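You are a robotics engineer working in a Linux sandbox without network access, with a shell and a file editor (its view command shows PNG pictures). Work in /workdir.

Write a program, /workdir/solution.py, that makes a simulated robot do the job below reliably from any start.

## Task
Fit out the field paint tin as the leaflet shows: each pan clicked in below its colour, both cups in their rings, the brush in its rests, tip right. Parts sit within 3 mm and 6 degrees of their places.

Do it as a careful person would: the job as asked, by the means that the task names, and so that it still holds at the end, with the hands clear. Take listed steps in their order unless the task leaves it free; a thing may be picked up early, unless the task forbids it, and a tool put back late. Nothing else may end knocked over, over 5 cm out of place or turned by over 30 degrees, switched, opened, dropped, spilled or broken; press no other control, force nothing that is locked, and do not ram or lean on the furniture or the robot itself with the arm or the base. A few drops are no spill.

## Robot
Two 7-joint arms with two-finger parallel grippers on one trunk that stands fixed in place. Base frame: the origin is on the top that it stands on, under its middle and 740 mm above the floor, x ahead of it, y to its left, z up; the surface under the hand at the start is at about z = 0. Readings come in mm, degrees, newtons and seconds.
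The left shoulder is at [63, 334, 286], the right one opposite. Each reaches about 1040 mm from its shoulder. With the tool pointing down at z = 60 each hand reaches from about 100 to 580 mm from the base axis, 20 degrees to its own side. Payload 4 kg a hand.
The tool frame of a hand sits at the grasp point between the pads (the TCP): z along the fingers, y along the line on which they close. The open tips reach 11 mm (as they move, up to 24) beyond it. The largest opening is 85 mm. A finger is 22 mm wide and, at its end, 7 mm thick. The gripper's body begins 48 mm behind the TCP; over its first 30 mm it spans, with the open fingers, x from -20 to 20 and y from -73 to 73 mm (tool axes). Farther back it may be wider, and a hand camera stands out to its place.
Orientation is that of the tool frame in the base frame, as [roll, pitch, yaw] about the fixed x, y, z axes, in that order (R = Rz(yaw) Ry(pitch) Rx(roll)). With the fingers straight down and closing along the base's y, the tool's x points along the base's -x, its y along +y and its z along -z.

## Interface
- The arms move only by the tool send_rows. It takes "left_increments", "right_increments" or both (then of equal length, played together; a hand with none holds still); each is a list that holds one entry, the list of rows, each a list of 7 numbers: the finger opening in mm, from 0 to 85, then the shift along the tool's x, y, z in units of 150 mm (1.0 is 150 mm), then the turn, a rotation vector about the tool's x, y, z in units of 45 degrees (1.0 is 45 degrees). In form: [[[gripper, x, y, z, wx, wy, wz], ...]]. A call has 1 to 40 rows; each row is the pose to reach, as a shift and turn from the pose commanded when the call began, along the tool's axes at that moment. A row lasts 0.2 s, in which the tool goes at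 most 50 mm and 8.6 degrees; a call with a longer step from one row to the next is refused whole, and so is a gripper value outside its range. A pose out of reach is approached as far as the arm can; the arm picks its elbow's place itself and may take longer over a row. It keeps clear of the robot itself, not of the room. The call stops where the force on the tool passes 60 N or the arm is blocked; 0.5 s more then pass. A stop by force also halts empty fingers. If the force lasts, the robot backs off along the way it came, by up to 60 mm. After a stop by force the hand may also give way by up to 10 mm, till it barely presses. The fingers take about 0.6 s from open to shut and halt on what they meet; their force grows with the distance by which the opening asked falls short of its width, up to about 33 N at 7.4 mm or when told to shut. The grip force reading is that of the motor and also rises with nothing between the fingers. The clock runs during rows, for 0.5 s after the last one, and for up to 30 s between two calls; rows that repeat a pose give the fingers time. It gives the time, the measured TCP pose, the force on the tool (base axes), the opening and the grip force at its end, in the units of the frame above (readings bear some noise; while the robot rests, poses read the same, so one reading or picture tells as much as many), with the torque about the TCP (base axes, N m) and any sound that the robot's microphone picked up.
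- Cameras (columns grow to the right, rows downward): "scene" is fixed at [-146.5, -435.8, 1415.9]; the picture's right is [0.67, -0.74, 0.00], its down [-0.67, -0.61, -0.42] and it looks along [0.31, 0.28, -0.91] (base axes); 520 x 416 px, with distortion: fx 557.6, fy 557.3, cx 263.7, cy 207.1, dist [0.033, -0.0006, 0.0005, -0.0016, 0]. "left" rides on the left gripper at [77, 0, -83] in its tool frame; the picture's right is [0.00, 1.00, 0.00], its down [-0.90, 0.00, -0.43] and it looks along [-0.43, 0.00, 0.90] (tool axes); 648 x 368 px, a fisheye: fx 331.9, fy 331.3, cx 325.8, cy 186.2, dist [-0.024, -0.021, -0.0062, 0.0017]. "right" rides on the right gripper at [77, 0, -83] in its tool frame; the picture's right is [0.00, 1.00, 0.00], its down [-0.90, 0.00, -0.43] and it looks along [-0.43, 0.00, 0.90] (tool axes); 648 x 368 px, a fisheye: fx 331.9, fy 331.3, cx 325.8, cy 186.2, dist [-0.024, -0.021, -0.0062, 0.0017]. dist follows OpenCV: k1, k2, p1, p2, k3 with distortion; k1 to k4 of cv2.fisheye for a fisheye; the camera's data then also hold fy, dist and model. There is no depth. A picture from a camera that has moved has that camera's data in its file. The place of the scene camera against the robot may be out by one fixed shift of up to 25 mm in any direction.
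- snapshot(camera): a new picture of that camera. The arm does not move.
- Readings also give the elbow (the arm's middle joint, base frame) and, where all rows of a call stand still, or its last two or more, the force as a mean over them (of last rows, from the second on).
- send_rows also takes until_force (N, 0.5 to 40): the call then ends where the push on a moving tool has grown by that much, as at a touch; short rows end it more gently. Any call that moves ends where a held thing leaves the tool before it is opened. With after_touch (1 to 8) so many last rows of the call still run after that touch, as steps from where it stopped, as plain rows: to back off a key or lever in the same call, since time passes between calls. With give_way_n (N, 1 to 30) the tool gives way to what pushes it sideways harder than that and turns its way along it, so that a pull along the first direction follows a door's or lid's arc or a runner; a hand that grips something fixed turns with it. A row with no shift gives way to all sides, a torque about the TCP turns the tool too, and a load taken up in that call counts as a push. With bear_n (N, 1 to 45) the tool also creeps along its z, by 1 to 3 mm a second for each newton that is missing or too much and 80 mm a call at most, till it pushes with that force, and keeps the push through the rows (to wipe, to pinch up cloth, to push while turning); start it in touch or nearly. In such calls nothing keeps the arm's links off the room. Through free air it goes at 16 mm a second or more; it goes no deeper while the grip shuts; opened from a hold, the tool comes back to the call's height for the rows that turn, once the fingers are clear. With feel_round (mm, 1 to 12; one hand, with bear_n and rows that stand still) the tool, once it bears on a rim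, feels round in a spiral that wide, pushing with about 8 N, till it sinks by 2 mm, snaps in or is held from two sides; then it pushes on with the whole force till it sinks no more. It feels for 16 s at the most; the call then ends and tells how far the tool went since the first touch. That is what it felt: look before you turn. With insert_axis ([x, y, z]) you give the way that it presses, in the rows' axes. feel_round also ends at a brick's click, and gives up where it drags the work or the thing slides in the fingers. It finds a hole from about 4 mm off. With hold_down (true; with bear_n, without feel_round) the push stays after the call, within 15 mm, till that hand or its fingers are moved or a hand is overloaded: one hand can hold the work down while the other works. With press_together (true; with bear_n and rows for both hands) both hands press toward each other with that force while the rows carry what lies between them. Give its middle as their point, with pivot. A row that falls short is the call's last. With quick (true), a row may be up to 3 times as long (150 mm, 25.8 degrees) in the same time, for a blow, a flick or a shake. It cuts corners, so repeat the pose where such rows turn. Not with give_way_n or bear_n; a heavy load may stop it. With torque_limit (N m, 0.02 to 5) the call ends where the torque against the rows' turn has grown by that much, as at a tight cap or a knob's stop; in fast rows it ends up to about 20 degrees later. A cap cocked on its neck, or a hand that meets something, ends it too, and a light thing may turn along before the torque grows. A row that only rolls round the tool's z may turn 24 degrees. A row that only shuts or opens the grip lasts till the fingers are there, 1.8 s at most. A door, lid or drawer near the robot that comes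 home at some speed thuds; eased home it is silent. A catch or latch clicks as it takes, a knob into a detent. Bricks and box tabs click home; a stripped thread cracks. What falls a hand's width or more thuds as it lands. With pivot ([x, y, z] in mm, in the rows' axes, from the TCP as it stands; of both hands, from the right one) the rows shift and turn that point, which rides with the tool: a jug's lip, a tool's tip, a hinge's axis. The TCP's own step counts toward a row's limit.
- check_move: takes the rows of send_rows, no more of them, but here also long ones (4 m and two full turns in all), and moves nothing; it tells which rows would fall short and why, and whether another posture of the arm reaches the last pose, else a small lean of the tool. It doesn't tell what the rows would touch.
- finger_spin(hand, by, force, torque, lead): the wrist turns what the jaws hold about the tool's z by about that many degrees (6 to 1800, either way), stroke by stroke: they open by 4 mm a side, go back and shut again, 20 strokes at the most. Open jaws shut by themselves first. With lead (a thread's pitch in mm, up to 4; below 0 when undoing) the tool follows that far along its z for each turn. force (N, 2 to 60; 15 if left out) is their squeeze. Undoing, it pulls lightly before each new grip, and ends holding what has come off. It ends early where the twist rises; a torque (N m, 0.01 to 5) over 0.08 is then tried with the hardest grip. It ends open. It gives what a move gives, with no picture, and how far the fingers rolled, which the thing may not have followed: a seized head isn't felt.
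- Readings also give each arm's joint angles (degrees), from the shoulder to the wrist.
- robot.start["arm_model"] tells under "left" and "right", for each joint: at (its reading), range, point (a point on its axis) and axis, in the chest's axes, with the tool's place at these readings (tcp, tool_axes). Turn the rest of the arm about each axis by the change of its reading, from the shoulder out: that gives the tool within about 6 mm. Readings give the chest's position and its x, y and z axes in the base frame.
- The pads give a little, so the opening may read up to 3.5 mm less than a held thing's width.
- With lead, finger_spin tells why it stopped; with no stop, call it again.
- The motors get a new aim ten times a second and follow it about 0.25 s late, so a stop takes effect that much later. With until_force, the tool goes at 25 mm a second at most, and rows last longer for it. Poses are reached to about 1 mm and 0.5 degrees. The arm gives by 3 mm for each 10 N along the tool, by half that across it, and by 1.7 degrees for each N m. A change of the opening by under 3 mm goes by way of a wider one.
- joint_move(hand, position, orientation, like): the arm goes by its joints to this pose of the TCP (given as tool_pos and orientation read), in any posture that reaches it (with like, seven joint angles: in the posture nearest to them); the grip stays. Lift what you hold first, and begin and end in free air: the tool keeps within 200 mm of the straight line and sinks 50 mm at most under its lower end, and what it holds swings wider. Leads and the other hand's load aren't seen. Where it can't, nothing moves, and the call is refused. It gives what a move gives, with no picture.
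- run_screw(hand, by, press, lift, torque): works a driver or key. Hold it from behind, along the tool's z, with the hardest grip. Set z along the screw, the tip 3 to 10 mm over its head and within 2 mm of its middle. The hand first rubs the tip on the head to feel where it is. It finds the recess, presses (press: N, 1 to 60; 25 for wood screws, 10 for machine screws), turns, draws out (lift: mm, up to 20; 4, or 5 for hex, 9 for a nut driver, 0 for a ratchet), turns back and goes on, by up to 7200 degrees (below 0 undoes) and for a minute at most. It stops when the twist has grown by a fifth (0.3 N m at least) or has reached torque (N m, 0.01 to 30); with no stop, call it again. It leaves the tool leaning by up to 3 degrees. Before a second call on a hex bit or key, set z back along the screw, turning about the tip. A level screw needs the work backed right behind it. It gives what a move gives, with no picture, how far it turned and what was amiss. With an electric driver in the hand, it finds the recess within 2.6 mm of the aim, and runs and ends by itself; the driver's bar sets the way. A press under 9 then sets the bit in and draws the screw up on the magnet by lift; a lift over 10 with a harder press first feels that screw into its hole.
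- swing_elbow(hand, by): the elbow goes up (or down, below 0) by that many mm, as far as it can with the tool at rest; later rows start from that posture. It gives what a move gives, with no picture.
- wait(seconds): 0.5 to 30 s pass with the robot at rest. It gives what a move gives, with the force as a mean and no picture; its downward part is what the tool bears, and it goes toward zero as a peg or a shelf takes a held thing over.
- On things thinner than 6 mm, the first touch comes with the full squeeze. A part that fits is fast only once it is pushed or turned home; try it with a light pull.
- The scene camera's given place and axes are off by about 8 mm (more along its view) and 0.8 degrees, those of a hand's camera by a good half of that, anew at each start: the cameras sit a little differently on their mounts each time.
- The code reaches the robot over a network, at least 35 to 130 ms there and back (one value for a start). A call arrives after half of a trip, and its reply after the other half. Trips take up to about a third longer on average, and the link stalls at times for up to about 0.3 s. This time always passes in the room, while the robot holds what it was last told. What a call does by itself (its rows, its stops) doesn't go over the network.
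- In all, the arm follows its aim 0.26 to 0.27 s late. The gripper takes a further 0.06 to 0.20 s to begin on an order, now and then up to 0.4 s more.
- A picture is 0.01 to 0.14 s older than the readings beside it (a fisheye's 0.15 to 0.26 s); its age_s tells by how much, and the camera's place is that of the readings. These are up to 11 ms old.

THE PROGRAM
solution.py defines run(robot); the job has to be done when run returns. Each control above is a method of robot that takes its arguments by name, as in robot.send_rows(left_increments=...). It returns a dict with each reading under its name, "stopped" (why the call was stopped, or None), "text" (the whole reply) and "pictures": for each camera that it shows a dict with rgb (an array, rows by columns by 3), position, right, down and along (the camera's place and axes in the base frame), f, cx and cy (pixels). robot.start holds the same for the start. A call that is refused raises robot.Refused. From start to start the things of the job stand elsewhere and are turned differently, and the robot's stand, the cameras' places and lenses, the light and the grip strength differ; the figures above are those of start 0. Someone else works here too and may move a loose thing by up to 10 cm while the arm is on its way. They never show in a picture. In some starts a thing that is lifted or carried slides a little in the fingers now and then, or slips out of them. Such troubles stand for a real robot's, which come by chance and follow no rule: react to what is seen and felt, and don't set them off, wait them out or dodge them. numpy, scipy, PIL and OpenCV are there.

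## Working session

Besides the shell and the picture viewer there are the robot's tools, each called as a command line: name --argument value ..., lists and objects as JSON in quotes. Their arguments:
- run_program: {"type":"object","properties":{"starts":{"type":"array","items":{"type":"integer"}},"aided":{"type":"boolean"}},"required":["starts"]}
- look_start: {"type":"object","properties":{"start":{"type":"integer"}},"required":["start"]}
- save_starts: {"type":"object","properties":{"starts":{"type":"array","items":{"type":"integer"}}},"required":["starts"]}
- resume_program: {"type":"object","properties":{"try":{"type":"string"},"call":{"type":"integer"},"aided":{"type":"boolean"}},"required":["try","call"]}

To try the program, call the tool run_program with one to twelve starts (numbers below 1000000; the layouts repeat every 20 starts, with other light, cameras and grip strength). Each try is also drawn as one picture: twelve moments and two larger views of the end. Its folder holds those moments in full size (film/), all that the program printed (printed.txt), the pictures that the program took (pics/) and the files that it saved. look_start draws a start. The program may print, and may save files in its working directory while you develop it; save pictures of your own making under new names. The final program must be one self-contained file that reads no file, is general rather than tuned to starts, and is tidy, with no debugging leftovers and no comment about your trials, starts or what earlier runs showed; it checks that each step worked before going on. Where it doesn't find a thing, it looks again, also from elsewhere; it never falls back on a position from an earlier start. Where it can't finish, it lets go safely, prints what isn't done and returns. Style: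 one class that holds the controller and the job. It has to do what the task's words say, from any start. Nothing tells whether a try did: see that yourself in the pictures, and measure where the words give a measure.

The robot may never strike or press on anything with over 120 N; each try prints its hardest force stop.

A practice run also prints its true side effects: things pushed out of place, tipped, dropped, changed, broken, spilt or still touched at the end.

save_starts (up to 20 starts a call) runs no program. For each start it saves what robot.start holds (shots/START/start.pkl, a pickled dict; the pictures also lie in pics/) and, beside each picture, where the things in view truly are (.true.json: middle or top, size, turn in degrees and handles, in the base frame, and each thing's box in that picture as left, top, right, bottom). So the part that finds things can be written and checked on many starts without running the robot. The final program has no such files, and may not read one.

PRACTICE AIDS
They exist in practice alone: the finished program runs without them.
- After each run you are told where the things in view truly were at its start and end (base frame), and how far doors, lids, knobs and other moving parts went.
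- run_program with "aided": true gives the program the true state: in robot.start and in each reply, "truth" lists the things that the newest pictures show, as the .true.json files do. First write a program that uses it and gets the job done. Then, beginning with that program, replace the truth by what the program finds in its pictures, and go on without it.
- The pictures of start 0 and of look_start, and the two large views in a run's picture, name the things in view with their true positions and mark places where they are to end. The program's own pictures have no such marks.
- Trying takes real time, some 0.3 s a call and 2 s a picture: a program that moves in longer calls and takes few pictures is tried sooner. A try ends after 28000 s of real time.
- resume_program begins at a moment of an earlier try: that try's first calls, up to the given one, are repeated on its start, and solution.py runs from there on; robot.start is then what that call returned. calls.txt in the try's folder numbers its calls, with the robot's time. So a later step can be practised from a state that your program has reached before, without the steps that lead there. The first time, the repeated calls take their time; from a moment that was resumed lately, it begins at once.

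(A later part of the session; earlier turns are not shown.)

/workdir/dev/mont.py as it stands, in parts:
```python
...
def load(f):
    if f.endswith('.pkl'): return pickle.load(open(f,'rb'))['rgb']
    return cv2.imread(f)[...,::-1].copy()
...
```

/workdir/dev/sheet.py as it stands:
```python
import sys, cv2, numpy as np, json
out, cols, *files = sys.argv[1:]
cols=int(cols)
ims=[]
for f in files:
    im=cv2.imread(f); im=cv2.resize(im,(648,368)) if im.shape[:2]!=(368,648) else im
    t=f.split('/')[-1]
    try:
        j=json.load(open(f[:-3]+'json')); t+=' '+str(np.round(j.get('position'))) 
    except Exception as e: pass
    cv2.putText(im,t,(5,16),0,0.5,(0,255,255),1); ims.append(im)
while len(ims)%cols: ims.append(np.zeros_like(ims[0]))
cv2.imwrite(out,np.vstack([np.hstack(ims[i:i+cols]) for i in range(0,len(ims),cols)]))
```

run_program --starts '[302,304,307,313,314,319]'

```text
start 302: the program ran to its end; ended at 740 s after 345 calls; force stops 0; side effects: none; picture: runs/028_start302/film.png
truly, at the start (base frame, mm): water cup middle [416.0, 97.0, 35.0], turned -111.0 degrees; water cup middle [410.0, -350.0, 35.0], turned -90.0 degrees; pocket brush middle [299.0, -305.0, 30.0], turned -90.0 degrees; yellow paint pan middle [200.0, 205.0, 25.0], turned 88.0 degrees; orange paint pan middle [183.0, -339.0, 25.0], turned 66.0 degrees; red paint pan middle [148.0, 259.0, 25.0], turned 35.0 degrees; pink paint pan middle [340.0, 230.0, 25.0], turned -98.0 degrees; purple paint pan middle [330.0, -380.0, 25.0], turned -86.0 degrees; blue paint pan middle [356.0, 123.0, 25.0], turned -140.0 degrees; teal paint pan middle [99.0, 136.0, 7.0], turned 180.0 degrees; green paint pan middle [260.0, -380.0, 25.0], turned -82.0 degrees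; brown paint pan middle [260.0, 160.0, 25.0], turned -93.0 degrees; field paint tin lid middle [373.0, -80.0, 28.0], turned to -0.0 degrees (shut 180.0, open 0.0); drawing board middle [295.0, -80.0, 15.0], turned -90.0 degrees; field paint tin middle [255.0, -80.0, 26.0], turned -90.0 degrees; paint tin leaflet middle [580.0, 220.0, 133.0], turned -90.0 degrees
truly, at the end (base frame, mm): water cup middle [254.0, 78.0, 39.0], turned -111.0 degrees; water cup middle [253.0, -239.0, 39.0], turned 26.0 degrees; pocket brush middle [220.0, -91.0, 31.0], turned -180.0 degrees; yellow paint pan middle [270.0, 24.0, 29.0], turned 90.0 degrees; orange paint pan middle [270.0, -2.0, 29.0], turned 90.0 degrees; red paint pan middle [270.0, -28.0, 29.0], turned 90.0 degrees; pink paint pan middle [270.0, -54.0, 29.0], turned -90.0 degrees; purple paint pan middle [270.0, -80.0, 29.0], turned -90.0 degrees; blue paint pan middle [270.0, -106.0, 29.0], turned -90.0 degrees; teal paint pan middle [270.0, -132.0, 29.0], turned -90.0 degrees; green paint pan middle [270.0, -158.0, 29.0], turned 90.0 degrees; brown paint pan middle [270.0, -184.0, 29.0], turned -90.0 degrees; paint tin leaflet middle [580.0, 220.0, 133.0], turned -90.0 degrees; blue painting shirt middle [583.0, -551.0, 38.0]; washing basket middle [577.0, -540.0, 30.0], turned -90.0 degrees; field paint tin lid middle [373.0, -80.0, 28.0], turned to -0.0 degrees (shut 180.0, open 0.0)
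truly, parts that move: field paint tin lid turns from 180 (shut) to 0 (open) degrees: -0 at the start, -0 to -0 on the way, -0 at the end
The tin is fitted out.

start 304: the program ran to its end; ended at 902 s after 370 calls; force stops 0; side effects: none; picture: runs/028_start304/film.png
truly, at the start (base frame, mm): water cup middle [460.0, 140.0, 35.0], turned -90.0 degrees; water cup middle [460.0, -400.0, 35.0], turned -90.0 degrees; pocket brush middle [349.0, -355.0, 30.0], turned -90.0 degrees; yellow paint pan middle [268.0, 187.0, 25.0], turned -102.0 degrees; orange paint pan middle [190.0, -504.0, 25.0], turned -171.0 degrees; red paint pan middle [214.0, 239.0, 25.0], turned -52.0 degrees; pink paint pan middle [390.0, 180.0, 25.0], turned -98.0 degrees; purple paint pan middle [380.0, -430.0, 25.0], turned -86.0 degrees; blue paint pan middle [403.0, 52.0, 25.0], turned -157.0 degrees; teal paint pan middle [172.0, 104.0, 18.0], turned -90.0 degrees; green paint pan middle [310.0, -430.0, 25.0], turned -82.0 degrees; brown paint pan middle [310.0, 110.0, 25.0], turned -93.0 degrees; field paint tin lid middle [423.0, -130.0, 28.0], turned to -0.0 degrees (shut 180.0, open 0.0); field paint tin middle [305.0, -130.0, 26.0], turned -90.0 degrees; drawing board middle [345.0, -130.0, 15.0], turned -90.0 degrees; paint tin leaflet middle [630.0, 170.0, 133.0], turned -90.0 degrees
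truly, at the end (base frame, mm): water cup middle [304.0, 30.0, 39.0], turned -90.0 degrees; water cup middle [304.0, -289.0, 39.0], turned -90.0 degrees; pocket brush middle [270.0, -142.0, 31.0], turned -180.0 degrees; yellow paint pan middle [320.0, -26.0, 29.0], turned -90.0 degrees; orange paint pan middle [320.0, -52.0, 29.0], turned -90.0 degrees; red paint pan middle [320.0, -78.0, 29.0], turned -90.0 degrees; pink paint pan middle [320.0, -104.0, 29.0], turned -90.0 degrees; purple paint pan middle [320.0, -130.0, 29.0], turned -90.0 degrees; blue paint pan middle [320.0, -156.0, 29.0], turned 90.0 degrees; teal paint pan middle [320.0, -182.0, 29.0], turned 90.0 degrees; green paint pan middle [320.0, -208.0, 29.0], turned -90.0 degrees; brown paint pan middle [320.0, -234.0, 29.0], turned -90.0 degrees; paint tin leaflet middle [630.0, 170.0, 133.0], turned -90.0 degrees; blue painting shirt middle [633.0, -601.0, 38.0]; washing basket middle [627.0, -590.0, 30.0], turned -90.0 degrees
truly, parts that move: field paint tin lid turns from 180 (shut) to 0 (open) degrees: -0 at the start, -0 to -0 on the way, -0 at the end
A pan slipped out of the left hand.
A pan slipped out of the left hand.
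The tin is fitted out.

start 307: the program ran to its end; ended at 984 s after 442 calls; force stops 0; side effects: none; picture: runs/028_start307/film.png
truly, at the start (base frame, mm): water cup middle [382.0, 51.0, 35.0], turned 99.0 degrees; water cup middle [410.0, -400.0, 35.0], turned -90.0 degrees; pocket brush middle [299.0, -355.0, 30.0], turned -90.0 degrees; yellow paint pan middle [219.0, 233.0, 25.0], turned -146.0 degrees; orange paint pan middle [101.0, -426.0, 11.0], turned -17.0 degrees; red paint pan middle [104.0, 184.0, 11.0], turned 40.0 degrees; pink paint pan middle [340.0, 180.0, 25.0], turned -98.0 degrees; purple paint pan middle [330.0, -430.0, 25.0], turned -86.0 degrees; blue paint pan middle [330.0, 110.0, 25.0], turned -90.0 degrees; teal paint pan middle [118.0, 72.0, 11.0], turned 11.0 degrees; green paint pan middle [260.0, -430.0, 25.0], turned -82.0 degrees; brown paint pan middle [260.0, 110.0, 25.0], turned -93.0 degrees; field paint tin lid middle [373.0, -130.0, 28.0], turned to -0.0 degrees (shut 180.0, open 0.0); field paint tin middle [255.0, -130.0, 26.0], turned -90.0 degrees; drawing board middle [295.0, -130.0, 15.0], turned -90.0 degrees; paint tin leaflet middle [580.0, 170.0, 133.0], turned -90.0 degrees
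truly, at the end (base frame, mm): water cup middle [255.0, 29.0, 39.0], turned 100.0 degrees; water cup middle [254.0, -289.0, 39.0], turned 0.0 degrees; pocket brush middle [221.0, -140.0, 31.0], turned 180.0 degrees; yellow paint pan middle [271.0, -26.0, 29.0], turned -90.0 degrees; orange paint pan middle [271.0, -52.0, 29.0], turned -90.0 degrees; red paint pan middle [271.0, -78.0, 29.0], turned -90.0 degrees; pink paint pan middle [271.0, -104.0, 29.0], turned -90.0 degrees; purple paint pan middle [271.0, -130.0, 29.0], turned -90.0 degrees; blue paint pan middle [271.0, -156.0, 29.0], turned -90.0 degrees; teal paint pan middle [271.0, -182.0, 29.0], turned 90.0 degrees; green paint pan middle [271.0, -208.0, 29.0], turned 90.0 degrees; brown paint pan middle [271.0, -234.0, 29.0], turned -89.0 degrees; paint tin leaflet middle [580.0, 170.0, 133.0], turned -90.0 degrees; blue painting shirt middle [583.0, -601.0, 38.0]; washing basket middle [577.0, -590.0, 30.0], turned -90.0 degrees; yellow painting shirt middle [572.0, -289.0, 38.0]
truly, parts that move: field paint tin lid turns from 180 (shut) to 0 (open) degrees: -0 at the start, -0 to -0 on the way, -0 at the end
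The tin is fitted out.

start 313: the program ran to its end; ended at 851 s after 384 calls; force stops 0; side effects: none; picture: runs/028_start313/film.png
truly, at the start (base frame, mm): water cup middle [461.0, 69.0, 35.0], turned -117.0 degrees; water cup middle [460.0, -400.0, 35.0], turned -90.0 degrees; pocket brush middle [349.0, -355.0, 30.0], turned -90.0 degrees; yellow paint pan middle [320.0, 180.0, 25.0], turned -83.0 degrees; orange paint pan middle [154.0, -468.0, 7.0], turned 6.0 degrees; red paint pan middle [219.0, 161.0, 25.0], turned -159.0 degrees; pink paint pan middle [390.0, 180.0, 25.0], turned -98.0 degrees; purple paint pan middle [380.0, -430.0, 25.0], turned -86.0 degrees; blue paint pan middle [398.0, 63.0, 25.0], turned -72.0 degrees; teal paint pan middle [158.0, 71.0, 7.0], turned 22.0 degrees; green paint pan middle [226.0, -491.0, 25.0], turned -131.0 degrees; brown paint pan middle [344.0, 81.0, 25.0], turned -105.0 degrees; paint tin leaflet middle [630.0, 170.0, 133.0], turned -90.0 degrees; field paint tin lid middle [423.0, -130.0, 28.0], turned to -0.0 degrees (shut 180.0, open 0.0); field paint tin middle [305.0, -130.0, 26.0], turned -90.0 degrees; drawing board middle [345.0, -130.0, 15.0], turned -90.0 degrees
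truly, at the end (base frame, mm): water cup middle [304.0, 28.0, 39.0], turned -117.0 degrees; water cup middle [304.0, -290.0, 39.0], turned -89.0 degrees; pocket brush middle [271.0, -142.0, 31.0], turned 180.0 degrees; yellow paint pan middle [321.0, -27.0, 29.0], turned -90.0 degrees; orange paint pan middle [321.0, -53.0, 29.0], turned 90.0 degrees; red paint pan middle [321.0, -79.0, 29.0], turned 90.0 degrees; pink paint pan middle [321.0, -105.0, 29.0], turned -90.0 degrees; purple paint pan middle [321.0, -131.0, 29.0], turned -91.0 degrees; blue paint pan middle [321.0, -157.0, 29.0], turned -90.0 degrees; teal paint pan middle [321.0, -183.0, 29.0], turned 90.0 degrees; green paint pan middle [321.0, -209.0, 29.0], turned -90.0 degrees; brown paint pan middle [321.0, -235.0, 29.0], turned -90.0 degrees; paint tin leaflet middle [630.0, 170.0, 133.0], turned -90.0 degrees; blue painting shirt middle [633.0, -601.0, 38.0]; washing basket middle [627.0, -590.0, 30.0], turned -90.0 degrees
truly, parts that move: field paint tin lid turns from 180 (shut) to 0 (open) degrees: -0 at the start, -0 to -0 on the way, -0 at the end
A pan slipped out of the left hand.
The tin is fitted out.

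start 314: the program ran to its end; ended at 810 s after 357 calls; force stops 0; side effects: none; picture: runs/028_start314/film.png
truly, at the start (base frame, mm): water cup middle [448.0, 23.0, 35.0], turned -92.0 degrees; water cup middle [410.0, -450.0, 35.0], turned -90.0 degrees; pocket brush middle [299.0, -405.0, 30.0], turned -90.0 degrees; yellow paint pan middle [270.0, 130.0, 25.0], turned -83.0 degrees; orange paint pan middle [149.0, -535.0, 25.0], turned 134.0 degrees; red paint pan middle [120.0, 74.0, 17.0], turned -91.0 degrees; pink paint pan middle [340.0, 130.0, 25.0], turned -98.0 degrees; purple paint pan middle [330.0, -480.0, 25.0], turned -86.0 degrees; blue paint pan middle [330.0, 60.0, 25.0], turned -90.0 degrees; teal paint pan middle [113.0, -28.0, 11.0], turned 159.0 degrees; green paint pan middle [208.0, -472.0, 25.0], turned 86.0 degrees; brown paint pan middle [260.0, 60.0, 25.0], turned -93.0 degrees; field paint tin lid middle [373.0, -180.0, 28.0], turned to -0.0 degrees (shut 180.0, open 0.0); paint tin leaflet middle [580.0, 120.0, 133.0], turned -90.0 degrees; drawing board middle [295.0, -180.0, 15.0], turned -90.0 degrees; field paint tin middle [255.0, -180.0, 26.0], turned -90.0 degrees
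truly, at the end (base frame, mm): water cup middle [255.0, -19.0, 39.0], turned -114.0 degrees; water cup middle [254.0, -338.0, 39.0], turned -3.0 degrees; pocket brush middle [220.0, -191.0, 31.0], turned -180.0 degrees; yellow paint pan middle [270.0, -75.0, 29.0], turned -90.0 degrees; orange paint pan middle [270.0, -101.0, 29.0], turned 90.0 degrees; red paint pan middle [270.0, -127.0, 29.0], turned -90.0 degrees; pink paint pan middle [270.0, -153.0, 29.0], turned -90.0 degrees; purple paint pan middle [270.0, -179.0, 29.0], turned -90.0 degrees; blue paint pan middle [270.0, -205.0, 29.0], turned -90.0 degrees; teal paint pan middle [270.0, -231.0, 29.0], turned 90.0 degrees; green paint pan middle [270.0, -257.0, 29.0], turned -90.0 degrees; brown paint pan middle [270.0, -283.0, 29.0], turned -90.0 degrees; blue painting shirt middle [583.0, -651.0, 38.0]; washing basket middle [577.0, -640.0, 30.0], turned -90.0 degrees; paint tin leaflet middle [580.0, 120.0, 133.0], turned -90.0 degrees; yellow painting shirt middle [571.0, -339.0, 38.0]
truly, parts that move: field paint tin lid turns from 180 (shut) to 0 (open) degrees: -0 at the start, -0 to -0 on the way, -0 at the end
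The tin is fitted out.

start 319: the program ran to its end; ended at 1139 s after 479 calls; force stops 0; side effects: none; picture: runs/028_start319/film.png
truly, at the start (base frame, mm): water cup middle [363.0, 108.0, 35.0], turned 50.0 degrees; water cup middle [410.0, -350.0, 35.0], turned -90.0 degrees; pocket brush middle [299.0, -305.0, 30.0], turned -90.0 degrees; yellow paint pan middle [270.0, 230.0, 25.0], turned -83.0 degrees; orange paint pan middle [177.0, -498.0, 7.0], turned 78.0 degrees; red paint pan middle [216.0, 267.0, 25.0], turned 131.0 degrees; pink paint pan middle [340.0, 230.0, 25.0], turned -98.0 degrees; purple paint pan middle [330.0, -380.0, 25.0], turned -86.0 degrees; blue paint pan middle [330.0, 160.0, 25.0], turned -90.0 degrees; teal paint pan middle [97.0, 126.0, 7.0], turned -45.0 degrees; green paint pan middle [260.0, -380.0, 25.0], turned -82.0 degrees; brown paint pan middle [260.0, 160.0, 25.0], turned -93.0 degrees; field paint tin lid middle [373.0, -80.0, 28.0], turned to -0.0 degrees (shut 180.0, open 0.0); drawing board middle [295.0, -80.0, 15.0], turned -90.0 degrees; field paint tin middle [255.0, -80.0, 26.0], turned -90.0 degrees; paint tin leaflet middle [580.0, 220.0, 133.0], turned -90.0 degrees
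truly, at the end (base frame, mm): water cup middle [255.0, 79.0, 39.0], turned 38.0 degrees; water cup middle [254.0, -238.0, 39.0], turned 30.0 degrees; pocket brush middle [220.0, -90.0, 31.0], turned -180.0 degrees; yellow paint pan middle [270.0, 25.0, 29.0], turned -90.0 degrees; orange paint pan middle [270.0, -1.0, 29.0], turned 90.0 degrees; red paint pan middle [270.0, -27.0, 29.0], turned 89.0 degrees; pink paint pan middle [270.0, -53.0, 29.0], turned -90.0 degrees; purple paint pan middle [270.0, -79.0, 29.0], turned -90.0 degrees; blue paint pan middle [270.0, -105.0, 29.0], turned -89.0 degrees; teal paint pan middle [270.0, -131.0, 29.0], turned -89.0 degrees; green paint pan middle [270.0, -157.0, 29.0], turned 90.0 degrees; brown paint pan middle [270.0, -183.0, 29.0], turned -89.0 degrees; paint tin leaflet middle [580.0, 220.0, 133.0], turned -90.0 degrees; blue painting shirt middle [583.0, -551.0, 38.0]; washing basket middle [577.0, -540.0, 30.0], turned -90.0 degrees; field paint tin lid middle [373.0, -79.0, 28.0], turned to -0.0 degrees (shut 180.0, open 0.0)
truly, parts that move: field paint tin lid turns from 180 (shut) to 0 (open) degrees: -0 at the start, -0 to -0 on the way, -0 at the end
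A pan slipped out of the left hand.
The left cup doesn't sit as it should.
The tin is fitted out.
```

```bash
cd /workdir; cmp solution.py dev/final_c.py && echo same; F=""; for s in 302 304 307 313 314 319; do F="$F $(ls runs/028_start$s/pics/*.png | sort -t/ -k4 -n | tail -2 | head -1)"; done; echo $F; python3 dev/sheet.py view/end6.png 3 $F
```

```text
same
runs/028_start302/pics/387_right.png runs/028_start304/pics/413_right.png runs/028_start307/pics/488_right.png runs/028_start313/pics/428_right.png runs/028_start314/pics/400_right.png runs/028_start319/pics/527_right.png
```

View /workdir/view/end6.png

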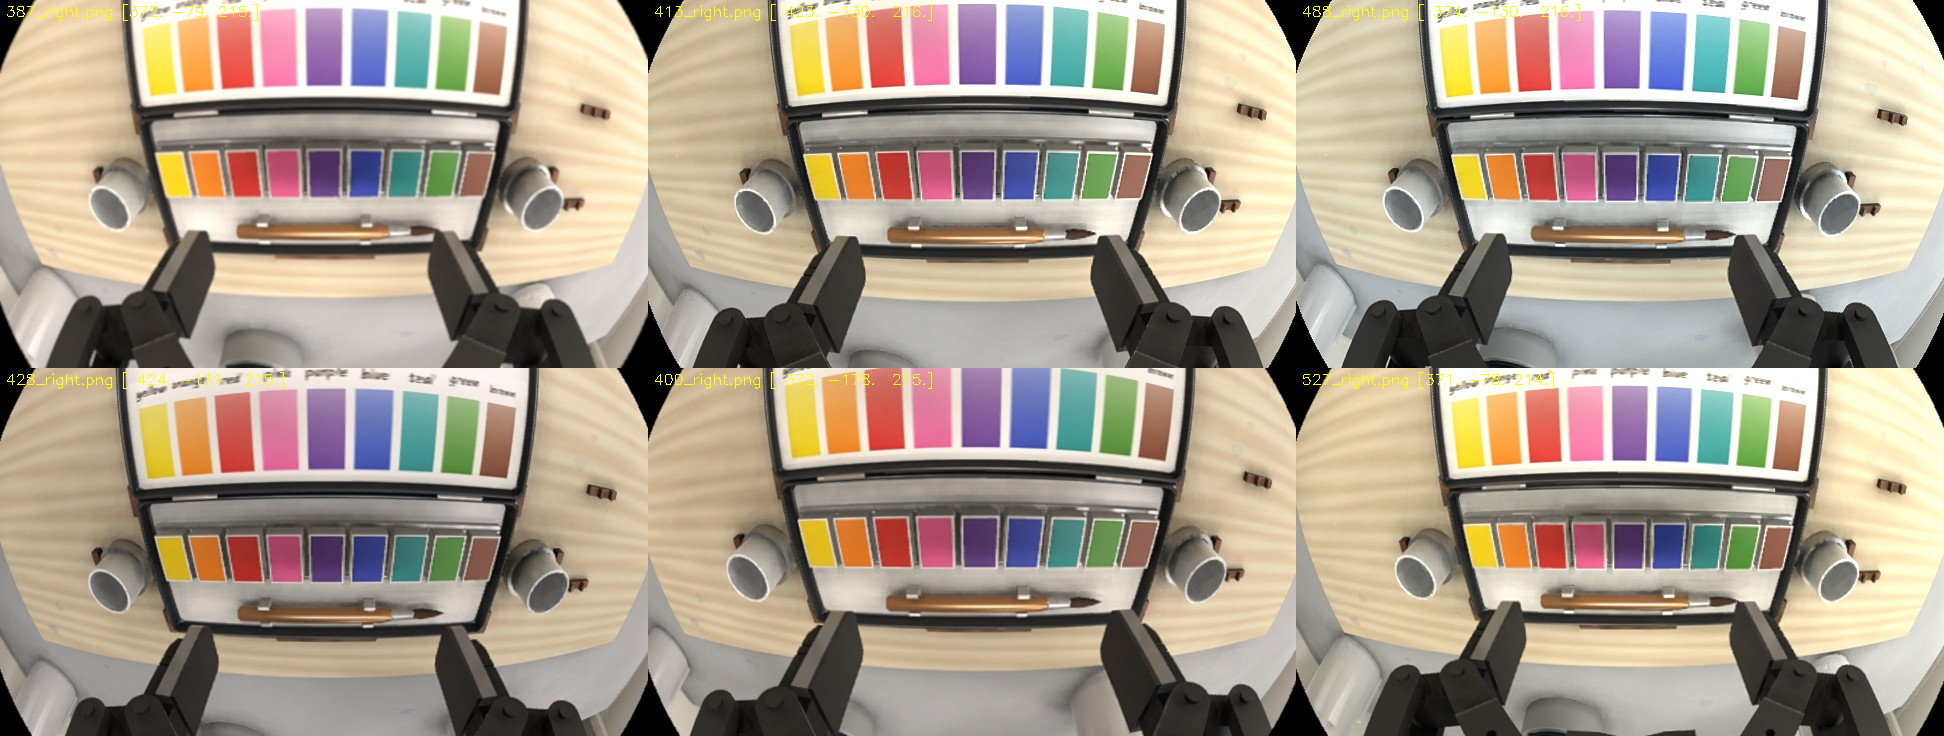

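run_program --starts '[300,306,308,311,316,315]'

```text
start 300: the program ran to its end; ended at 716 s after 311 calls; force stops 0; side effects: none; picture: runs/029_start300/film.png
truly, at the start (base frame, mm): water cup middle [476.0, 71.0, 35.0], turned 104.0 degrees; water cup middle [460.0, -400.0, 35.0], turned -90.0 degrees; pocket brush middle [349.0, -355.0, 30.0], turned -90.0 degrees; yellow paint pan middle [320.0, 180.0, 25.0], turned -83.0 degrees; orange paint pan middle [142.0, -399.0, 7.0], turned 93.0 degrees; red paint pan middle [276.0, 272.0, 7.0], turned -154.0 degrees; pink paint pan middle [390.0, 180.0, 25.0], turned -98.0 degrees; purple paint pan middle [380.0, -430.0, 25.0], turned -86.0 degrees; blue paint pan middle [400.0, 76.0, 25.0], turned 82.0 degrees; teal paint pan middle [187.0, 109.0, 25.0], turned -128.0 degrees; green paint pan middle [259.0, -504.0, 25.0], turned 168.0 degrees; brown paint pan middle [310.0, 110.0, 25.0], turned -93.0 degrees; field paint tin lid middle [423.0, -130.0, 28.0], turned to -0.0 degrees (shut 180.0, open 0.0); field paint tin middle [305.0, -130.0, 26.0], turned -90.0 degrees; drawing board middle [345.0, -130.0, 15.0], turned -90.0 degrees; paint tin leaflet middle [630.0, 170.0, 133.0], turned -90.0 degrees
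truly, at the end (base frame, mm): water cup middle [304.0, 29.0, 39.0], turned 103.0 degrees; water cup middle [304.0, -287.0, 39.0], turned -92.0 degrees; pocket brush middle [270.0, -141.0, 31.0], turned 180.0 degrees; yellow paint pan middle [320.0, -25.0, 29.0], turned -90.0 degrees; orange paint pan middle [320.0, -51.0, 29.0], turned -90.0 degrees; red paint pan middle [320.0, -77.0, 29.0], turned -90.0 degrees; pink paint pan middle [320.0, -103.0, 29.0], turned -90.0 degrees; purple paint pan middle [320.0, -129.0, 29.0], turned -90.0 degrees; blue paint pan middle [320.0, -155.0, 29.0], turned 90.0 degrees; teal paint pan middle [320.0, -181.0, 29.0], turned -90.0 degrees; green paint pan middle [320.0, -207.0, 29.0], turned -91.0 degrees; brown paint pan middle [320.0, -233.0, 29.0], turned -90.0 degrees; paint tin leaflet middle [630.0, 170.0, 133.0], turned -90.0 degrees; blue painting shirt middle [633.0, -601.0, 38.0]; washing basket middle [627.0, -590.0, 30.0], turned -90.0 degrees
truly, parts that move: field paint tin lid turns from 180 (shut) to 0 (open) degrees: -0 at the start, -0 to -0 on the way, -0 at the end
The tin is fitted out.

start 306: the program ran to its end; ended at 739 s after 311 calls; force stops 0; side effects: none; picture: runs/029_start306/film.png
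truly, at the start (base frame, mm): water cup middle [460.0, 90.0, 35.0], turned -90.0 degrees; water cup middle [460.0, -450.0, 35.0], turned -90.0 degrees; pocket brush middle [349.0, -405.0, 30.0], turned -90.0 degrees; yellow paint pan middle [259.0, 149.0, 25.0], turned 62.0 degrees; orange paint pan middle [196.0, -445.0, 25.0], turned -77.0 degrees; red paint pan middle [193.0, 123.0, 25.0], turned -18.0 degrees; pink paint pan middle [390.0, 130.0, 25.0], turned -98.0 degrees; purple paint pan middle [380.0, -480.0, 25.0], turned -86.0 degrees; blue paint pan middle [380.0, 60.0, 25.0], turned -90.0 degrees; teal paint pan middle [204.0, -18.0, 25.0], turned 32.0 degrees; green paint pan middle [268.0, -568.0, 19.0], turned -13.0 degrees; brown paint pan middle [242.0, 43.0, 25.0], turned -97.0 degrees; field paint tin lid middle [423.0, -180.0, 28.0], turned to -0.0 degrees (shut 180.0, open 0.0); field paint tin middle [305.0, -180.0, 26.0], turned -90.0 degrees; drawing board middle [345.0, -180.0, 15.0], turned -90.0 degrees; paint tin leaflet middle [630.0, 120.0, 133.0], turned -90.0 degrees
truly, at the end (base frame, mm): water cup middle [306.0, -20.0, 39.0], turned -86.0 degrees; water cup middle [304.0, -338.0, 39.0], turned -90.0 degrees; pocket brush middle [271.0, -190.0, 31.0], turned 180.0 degrees; yellow paint pan middle [321.0, -76.0, 29.0], turned 90.0 degrees; orange paint pan middle [321.0, -102.0, 29.0], turned -90.0 degrees; red paint pan middle [321.0, -128.0, 29.0], turned -90.0 degrees; pink paint pan middle [321.0, -154.0, 29.0], turned -90.0 degrees; purple paint pan middle [321.0, -180.0, 29.0], turned -90.0 degrees; blue paint pan middle [321.0, -206.0, 29.0], turned -91.0 degrees; teal paint pan middle [321.0, -232.0, 29.0], turned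 89.0 degrees; green paint pan middle [321.0, -258.0, 29.0], turned -90.0 degrees; brown paint pan middle [321.0, -284.0, 29.0], turned -90.0 degrees; blue painting shirt middle [633.0, -651.0, 38.0]; washing basket middle [627.0, -640.0, 30.0], turned -90.0 degrees; paint tin leaflet middle [630.0, 120.0, 133.0], turned -90.0 degrees; yellow painting shirt middle [622.0, -339.0, 38.0]
truly, parts that move: field paint tin lid turns from 180 (shut) to 0 (open) degrees: -0 at the start, -0 to -0 on the way, -0 at the end
The tin is fitted out.

start 308: the program ran to its end; ended at 1343 s after 535 calls; force stops 0; side effects: none; picture: runs/029_start308/film.png
truly, at the start (base frame, mm): water cup middle [426.0, 150.0, 35.0], turned -23.0 degrees; water cup middle [460.0, -300.0, 35.0], turned -90.0 degrees; pocket brush middle [349.0, -255.0, 30.0], turned -90.0 degrees; yellow paint pan middle [320.0, 280.0, 25.0], turned -83.0 degrees; orange paint pan middle [187.0, -293.0, 25.0], turned -55.0 degrees; red paint pan middle [178.0, 372.0, 11.0], turned -179.0 degrees; pink paint pan middle [390.0, 280.0, 25.0], turned -98.0 degrees; purple paint pan middle [380.0, -330.0, 25.0], turned -86.0 degrees; blue paint pan middle [380.0, 210.0, 25.0], turned -90.0 degrees; teal paint pan middle [188.0, 234.0, 25.0], turned -108.0 degrees; green paint pan middle [251.0, -308.0, 25.0], turned -102.0 degrees; brown paint pan middle [310.0, 210.0, 25.0], turned -93.0 degrees; field paint tin lid middle [423.0, -30.0, 28.0], turned to -0.0 degrees (shut 180.0, open 0.0); drawing board middle [345.0, -30.0, 15.0], turned -90.0 degrees; field paint tin middle [305.0, -30.0, 26.0], turned -90.0 degrees; paint tin leaflet middle [630.0, 270.0, 133.0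], turned -90.0 degrees
truly, at the end (base frame, mm): water cup middle [304.0, 130.0, 39.0], turned -23.0 degrees; water cup middle [304.0, -189.0, 39.0], turned -89.0 degrees; pocket brush middle [270.0, -40.0, 31.0], turned -180.0 degrees; yellow paint pan middle [320.0, 75.0, 29.0], turned -90.0 degrees; orange paint pan middle [320.0, 49.0, 29.0], turned 89.0 degrees; red paint pan middle [320.0, 23.0, 29.0], turned -90.0 degrees; pink paint pan middle [320.0, -3.0, 29.0], turned -90.0 degrees; purple paint pan middle [320.0, -29.0, 29.0], turned -90.0 degrees; blue paint pan middle [320.0, -55.0, 29.0], turned -90.0 degrees; teal paint pan middle [320.0, -81.0, 29.0], turned -90.0 degrees; green paint pan middle [320.0, -107.0, 29.0], turned -90.0 degrees; brown paint pan middle [320.0, -133.0, 29.0], turned -91.0 degrees; paint tin leaflet middle [630.0, 270.0, 133.0], turned -90.0 degrees; blue painting shirt middle [633.0, -501.0, 38.0]; washing basket middle [627.0, -490.0, 30.0], turned -90.0 degrees; field paint tin lid middle [423.0, -29.0, 28.0], turned to -0.0 degrees (shut 180.0, open 0.0)
truly, parts that move: field paint tin lid turns from 180 (shut) to 0 (open) degrees: -0 at the start, -0 to -0 on the way, -0 at the end
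A pan slipped out of the left hand.
The tin is fitted out.

start 311: the program ran to its end; ended at 953 s after 400 calls; force stops 0; side effects: none; picture: runs/029_start311/film.png
truly, at the start (base frame, mm): water cup middle [410.0, 90.0, 35.0], turned -90.0 degrees; water cup middle [410.0, -450.0, 35.0], turned -90.0 degrees; pocket brush middle [299.0, -405.0, 30.0], turned -90.0 degrees; yellow paint pan middle [214.0, 129.0, 25.0], turned -20.0 degrees; orange paint pan middle [109.0, -501.0, 11.0], turned 157.0 degrees; red paint pan middle [169.0, 171.0, 25.0], turned 170.0 degrees; pink paint pan middle [340.0, 130.0, 25.0], turned -98.0 degrees; purple paint pan middle [330.0, -480.0, 25.0], turned -86.0 degrees; blue paint pan middle [330.0, 60.0, 25.0], turned -90.0 degrees; teal paint pan middle [97.0, 10.0, 7.0], turned -59.0 degrees; green paint pan middle [220.0, -524.0, 25.0], turned 174.0 degrees; brown paint pan middle [260.0, 60.0, 25.0], turned -93.0 degrees; field paint tin lid middle [373.0, -180.0, 28.0], turned to -0.0 degrees (shut 180.0, open 0.0); drawing board middle [295.0, -180.0, 15.0], turned -90.0 degrees; field paint tin middle [255.0, -180.0, 26.0], turned -90.0 degrees; paint tin leaflet middle [580.0, 120.0, 133.0], turned -90.0 degrees
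truly, at the end (base frame, mm): water cup middle [254.0, -21.0, 39.0], turned -90.0 degrees; water cup middle [253.0, -339.0, 39.0], turned -1.0 degrees; pocket brush middle [220.0, -191.0, 31.0], turned -180.0 degrees; yellow paint pan middle [270.0, -76.0, 29.0], turned -90.0 degrees; orange paint pan middle [270.0, -102.0, 29.0], turned 90.0 degrees; red paint pan middle [270.0, -128.0, 29.0], turned 90.0 degrees; pink paint pan middle [270.0, -154.0, 29.0], turned -90.0 degrees; purple paint pan middle [270.0, -180.0, 29.0], turned -90.0 degrees; blue paint pan middle [270.0, -206.0, 29.0], turned -90.0 degrees; teal paint pan middle [270.0, -232.0, 29.0], turned 90.0 degrees; green paint pan middle [270.0, -258.0, 29.0], turned -90.0 degrees; brown paint pan middle [270.0, -284.0, 29.0], turned -89.0 degrees; blue painting shirt middle [583.0, -651.0, 38.0]; washing basket middle [577.0, -640.0, 30.0], turned -90.0 degrees; paint tin leaflet middle [580.0, 120.0, 133.0], turned -90.0 degrees; yellow painting shirt middle [572.0, -339.0, 38.0]
truly, parts that move: field paint tin lid turns from 180 (shut) to 0 (open) degrees: -0 at the start, -0 to -0 on the way, -0 at the end
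A pan slipped out of the right hand.
The tin is fitted out.

start 316: the program ran to its end; ended at 715 s after 298 calls; force stops 0; side effects: none; picture: runs/029_start316/film.png
truly, at the start (base frame, mm): water cup middle [410.0, 140.0, 35.0], turned -90.0 degrees; water cup middle [410.0, -400.0, 35.0], turned -90.0 degrees; pocket brush middle [299.0, -355.0, 30.0], turned -90.0 degrees; yellow paint pan middle [181.0, 243.0, 25.0], turned -126.0 degrees; orange paint pan middle [150.0, -469.0, 25.0], turned -83.0 degrees; red paint pan middle [101.0, 169.0, 7.0], turned 5.0 degrees; pink paint pan middle [340.0, 180.0, 25.0], turned -98.0 degrees; purple paint pan middle [330.0, -430.0, 25.0], turned -86.0 degrees; blue paint pan middle [330.0, 110.0, 25.0], turned -90.0 degrees; teal paint pan middle [149.0, 53.0, 25.0], turned -28.0 degrees; green paint pan middle [209.0, -483.0, 25.0], turned 70.0 degrees; brown paint pan middle [216.0, 149.0, 25.0], turned 27.0 degrees; field paint tin lid middle [373.0, -130.0, 28.0], turned to -0.0 degrees (shut 180.0, open 0.0); drawing board middle [295.0, -130.0, 15.0], turned -90.0 degrees; field paint tin middle [255.0, -130.0, 26.0], turned -90.0 degrees; paint tin leaflet middle [582.0, 148.0, 133.0], turned -90.0 degrees
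truly, at the end (base frame, mm): water cup middle [255.0, 29.0, 39.0], turned -90.0 degrees; water cup middle [254.0, -288.0, 39.0], turned 1.0 degrees; pocket brush middle [220.0, -141.0, 31.0], turned 180.0 degrees; orange paint pan middle [271.0, -51.0, 29.0], turned -90.0 degrees; red paint pan middle [271.0, -77.0, 29.0], turned 90.0 degrees; pink paint pan middle [271.0, -103.0, 29.0], turned -90.0 degrees; purple paint pan middle [271.0, -129.0, 29.0], turned -90.0 degrees; blue paint pan middle [271.0, -155.0, 29.0], turned -90.0 degrees; teal paint pan middle [271.0, -181.0, 29.0], turned -90.0 degrees; green paint pan middle [271.0, -207.0, 29.0], turned -90.0 degrees; brown paint pan middle [271.0, -233.0, 29.0], turned -90.0 degrees; blue painting shirt middle [583.0, -601.0, 38.0]; paint tin leaflet middle [582.0, 148.0, 133.0], turned -90.0 degrees; washing basket middle [577.0, -590.0, 30.0], turned -90.0 degrees; yellow painting shirt middle [572.0, -289.0, 38.0]; washing basket middle [577.0, -300.0, 30.0], turned -90.0 degrees
truly, parts that move: field paint tin lid turns from 180 (shut) to 0 (open) degrees: -0 at the start, -0 to -0 on the way, -0 at the end
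The tin is fitted out.

start 315: the program did not end by itself; ended at 21229 s after 9007 calls; force stops 0; side effects: none; picture: runs/029_start315/film.png
truly, at the start (base frame, mm): water cup middle [460.0, 190.0, 35.0], turned -90.0 degrees; water cup middle [460.0, -350.0, 35.0], turned -90.0 degrees; pocket brush middle [349.0, -305.0, 30.0], turned -90.0 degrees; yellow paint pan middle [320.0, 230.0, 25.0], turned -83.0 degrees; orange paint pan middle [221.0, -409.0, 25.0], turned -69.0 degrees; red paint pan middle [213.0, 220.0, 25.0], turned -118.0 degrees; pink paint pan middle [390.0, 230.0, 25.0], turned -98.0 degrees; purple paint pan middle [380.0, -380.0, 25.0], turned -86.0 degrees; blue paint pan middle [380.0, 160.0, 25.0], turned -90.0 degrees; teal paint pan middle [144.0, 122.0, 7.0], turned -4.0 degrees; green paint pan middle [262.0, -455.0, 25.0], turned -82.0 degrees; brown paint pan middle [310.0, 160.0, 25.0], turned -93.0 degrees; field paint tin lid middle [423.0, -80.0, 28.0], turned to -0.0 degrees (shut 180.0, open 0.0); field paint tin middle [305.0, -80.0, 26.0], turned -90.0 degrees; drawing board middle [345.0, -80.0, 15.0], turned -90.0 degrees; paint tin leaflet middle [624.0, 219.0, 133.0], turned -90.0 degrees
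truly, at the end (base frame, mm): water cup middle [460.0, 190.0, 35.0], turned -90.0 degrees; water cup middle [460.0, -350.0, 35.0], turned -90.0 degrees; pocket brush middle [349.0, -305.0, 30.0], turned -90.0 degrees; yellow paint pan middle [344.0, 263.0, 25.0], turned -60.0 degrees; orange paint pan middle [285.0, -417.0, 25.0], turned 60.0 degrees; red paint pan middle [465.0, -257.0, 25.0], turned -150.0 degrees; pink paint pan middle [424.0, 285.0, 25.0], turned -60.0 degrees; purple paint pan middle [424.0, -419.0, 25.0], turned -120.0 degrees; blue paint pan middle [385.0, 143.0, 25.0], turned -60.0 degrees; teal paint pan middle [205.0, 123.0, 25.0], turned -60.0 degrees; green paint pan middle [365.0, -377.0, 25.0], turned -120.0 degrees; brown paint pan middle [304.0, 183.0, 25.0], turned -60.0 degrees; paint tin leaflet middle [624.0, 219.0, 133.0], turned -90.0 degrees; field paint tin middle [306.0, -81.0, 26.0], turned -90.0 degrees; drawing board middle [345.0, -80.0, 15.0], turned -90.0 degrees; field paint tin lid middle [424.0, -81.0, 28.0], turned to -0.0 degrees (shut 180.0, open 0.0)
truly, parts that move: field paint tin lid turns from 180 (shut) to 0 (open) degrees: -0 at the start, -0 to -0 on the way, -0 at the end
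```

```bash
cd /workdir; cmp solution.py dev/final_c.py && echo same; cat runs/029_start315/printed.txt | sort | uniq -c | head; ls runs/029_start315/pics | wc -l; awk '{printf "%s:%s:%s ", $1,int($2),substr($4,1,2)} NR==130{exit}' runs/029_start315/calls.txt; echo; python3 - <<'E'
import json,glob
print(' '.join('%s(%d,%d,%d)'%(f.split('/')[-1][:5],*json.load(open(f))['position']) for f in sorted(glob.glob('runs/029_start315/pics/*.json'),key=lambda f:int(f.split('/')[-1].split('_')[0]))[:45]))
E
```

```text
same
3108
1:5:jo 2:15:jo 3:25:jo 4:26:se 5:26:sn 6:29:jo 7:30:se 8:30:sn 9:40:jo 10:41:se 11:41:sn 12:48:jo 13:49:se 14:49:sn 15:54:jo 16:55:se 17:55:sn 18:58:jo 19:59:se 20:59:sn 21:61:jo 22:62:se 23:62:sn 24:64:jo 25:65:se 26:65:sn 27:68:jo 28:75:jo 29:76:se 30:76:sn 31:79:jo 32:80:se 33:80:sn 34:84:jo 35:89:jo 36:90:se 37:90:sn 38:96:jo 39:101:jo 40:102:se 41:102:sn 42:108:jo 43:109:se 44:109:sn 45:111:jo 46:112:se 47:112:sn 48:114:jo 49:115:se 50:115:sn 51:117:jo 52:118:se 53:118:sn 54:126:se 55:140:jo 56:141:se 57:141:sn 58:142:se 59:144:se 60:145:se 61:148:se 62:150:jo 63:151:se 64:151:sn 65:153:se 66:154:se 67:160:se 68:163:se 69:164:se 70:165:se 71:167:se 72:168:jo 73:169:se 74:169:sn 75:171:se 76:173:se 77:190:se 78:191:se 79:194:se 80:195:se 81:196:se 82:198:se 83:201:jo 84:203:se 85:205:se 86:206:se 87:207:se 88:208:se 89:208:sn 90:209:se 91:210:jo 92:211:se 93:211:sn 94:212:se 95:214:se 96:216:se 97:218:se 98:220:jo 99:221:se 100:221:sn 101:223:se 102:225:se 103:229:se 104:232:se 105:233:se 106:234:se 107:236:se 108:237:jo 109:238:se 110:238:sn 111:240:se 112:242:se 113:259:se 114:260:se 115:263:se 116:264:se 117:265:se 118:267:se 119:269:jo 120:272:se 121:274:se 122:275:se 123:276:se 124:277:se 125:277:sn 126:279:se 127:279:jo 128:280:se 129:280:sn 130:281:se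 
000_l(341,466,388) 000_s(-128,167,1067) 000_r(299,-18,398) 008_r(400,-83,275) 012_r(483,-82,171) 016_r(400,-81,200) 020_r(398,-3,164) 024_r(183,-141,251) 027_r(177,-321,251) 031_r(274,-382,251) 034_r(403,-322,251) 040_l(402,-54,279) 043_l(486,-54,175) 049_l(363,-17,231) 055_l(400,-135,166) 059_l(182,8,255) 062_l(177,188,255) 066_l(272,248,255) 069_l(403,188,255) 075_l(310,306,171) 083_l(320,113,177) 095_l(320,113,177) 112_l(267,308,170) 116_l(265,309,171) 124_l(320,113,178) 136_l(320,113,178) 153_l(265,308,170) 157_l(265,308,171) 165_l(320,113,178) 174_l(320,113,178) 189_l(266,309,171) 193_l(183,24,255) 197_l(179,204,255) 200_l(275,264,255) 203_l(405,204,255) 208_r(182,-155,251) 211_r(178,-336,251) 214_r(275,-395,251) 217_r(404,-335,251) 222_l(392,18,182) 225_l(260,94,181) 228_l(282,-20,199) 233_r(391,-151,177) 236_r(260,-76,177) 239_r(229,-195,178)
```

View /workdir/runs/029_start315/film.png

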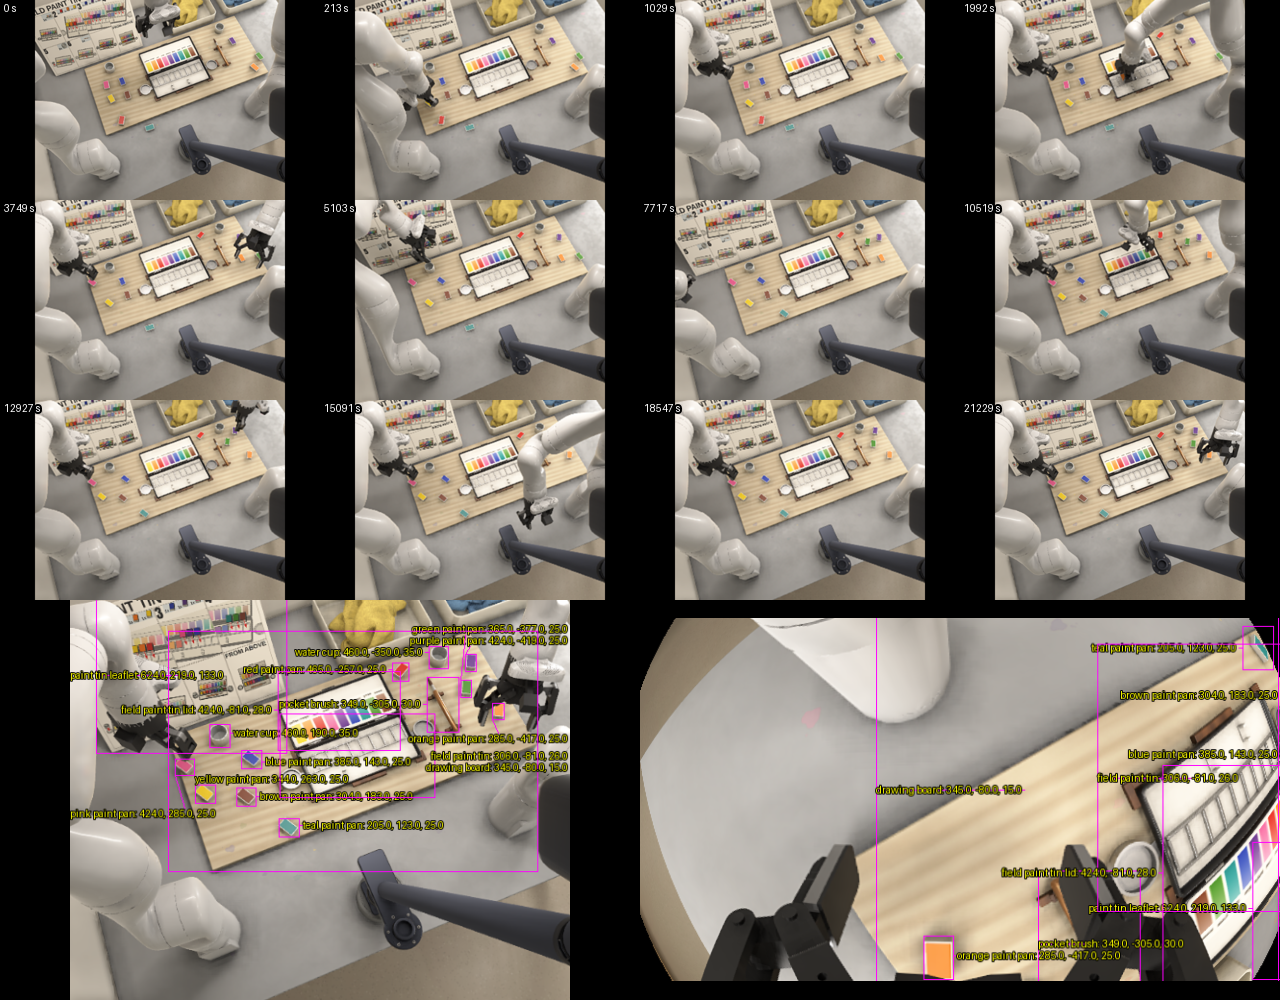

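```bash
cd /workdir && cmp solution.py dev/final_c.py && echo same; ls runs | tail -15
```

```text
same
025_start104
026_start100
027_start213
028_start302
028_start304
028_start307
028_start313
028_start314
028_start319
029_start300
029_start306
029_start308
029_start311
029_start315
029_start316
```

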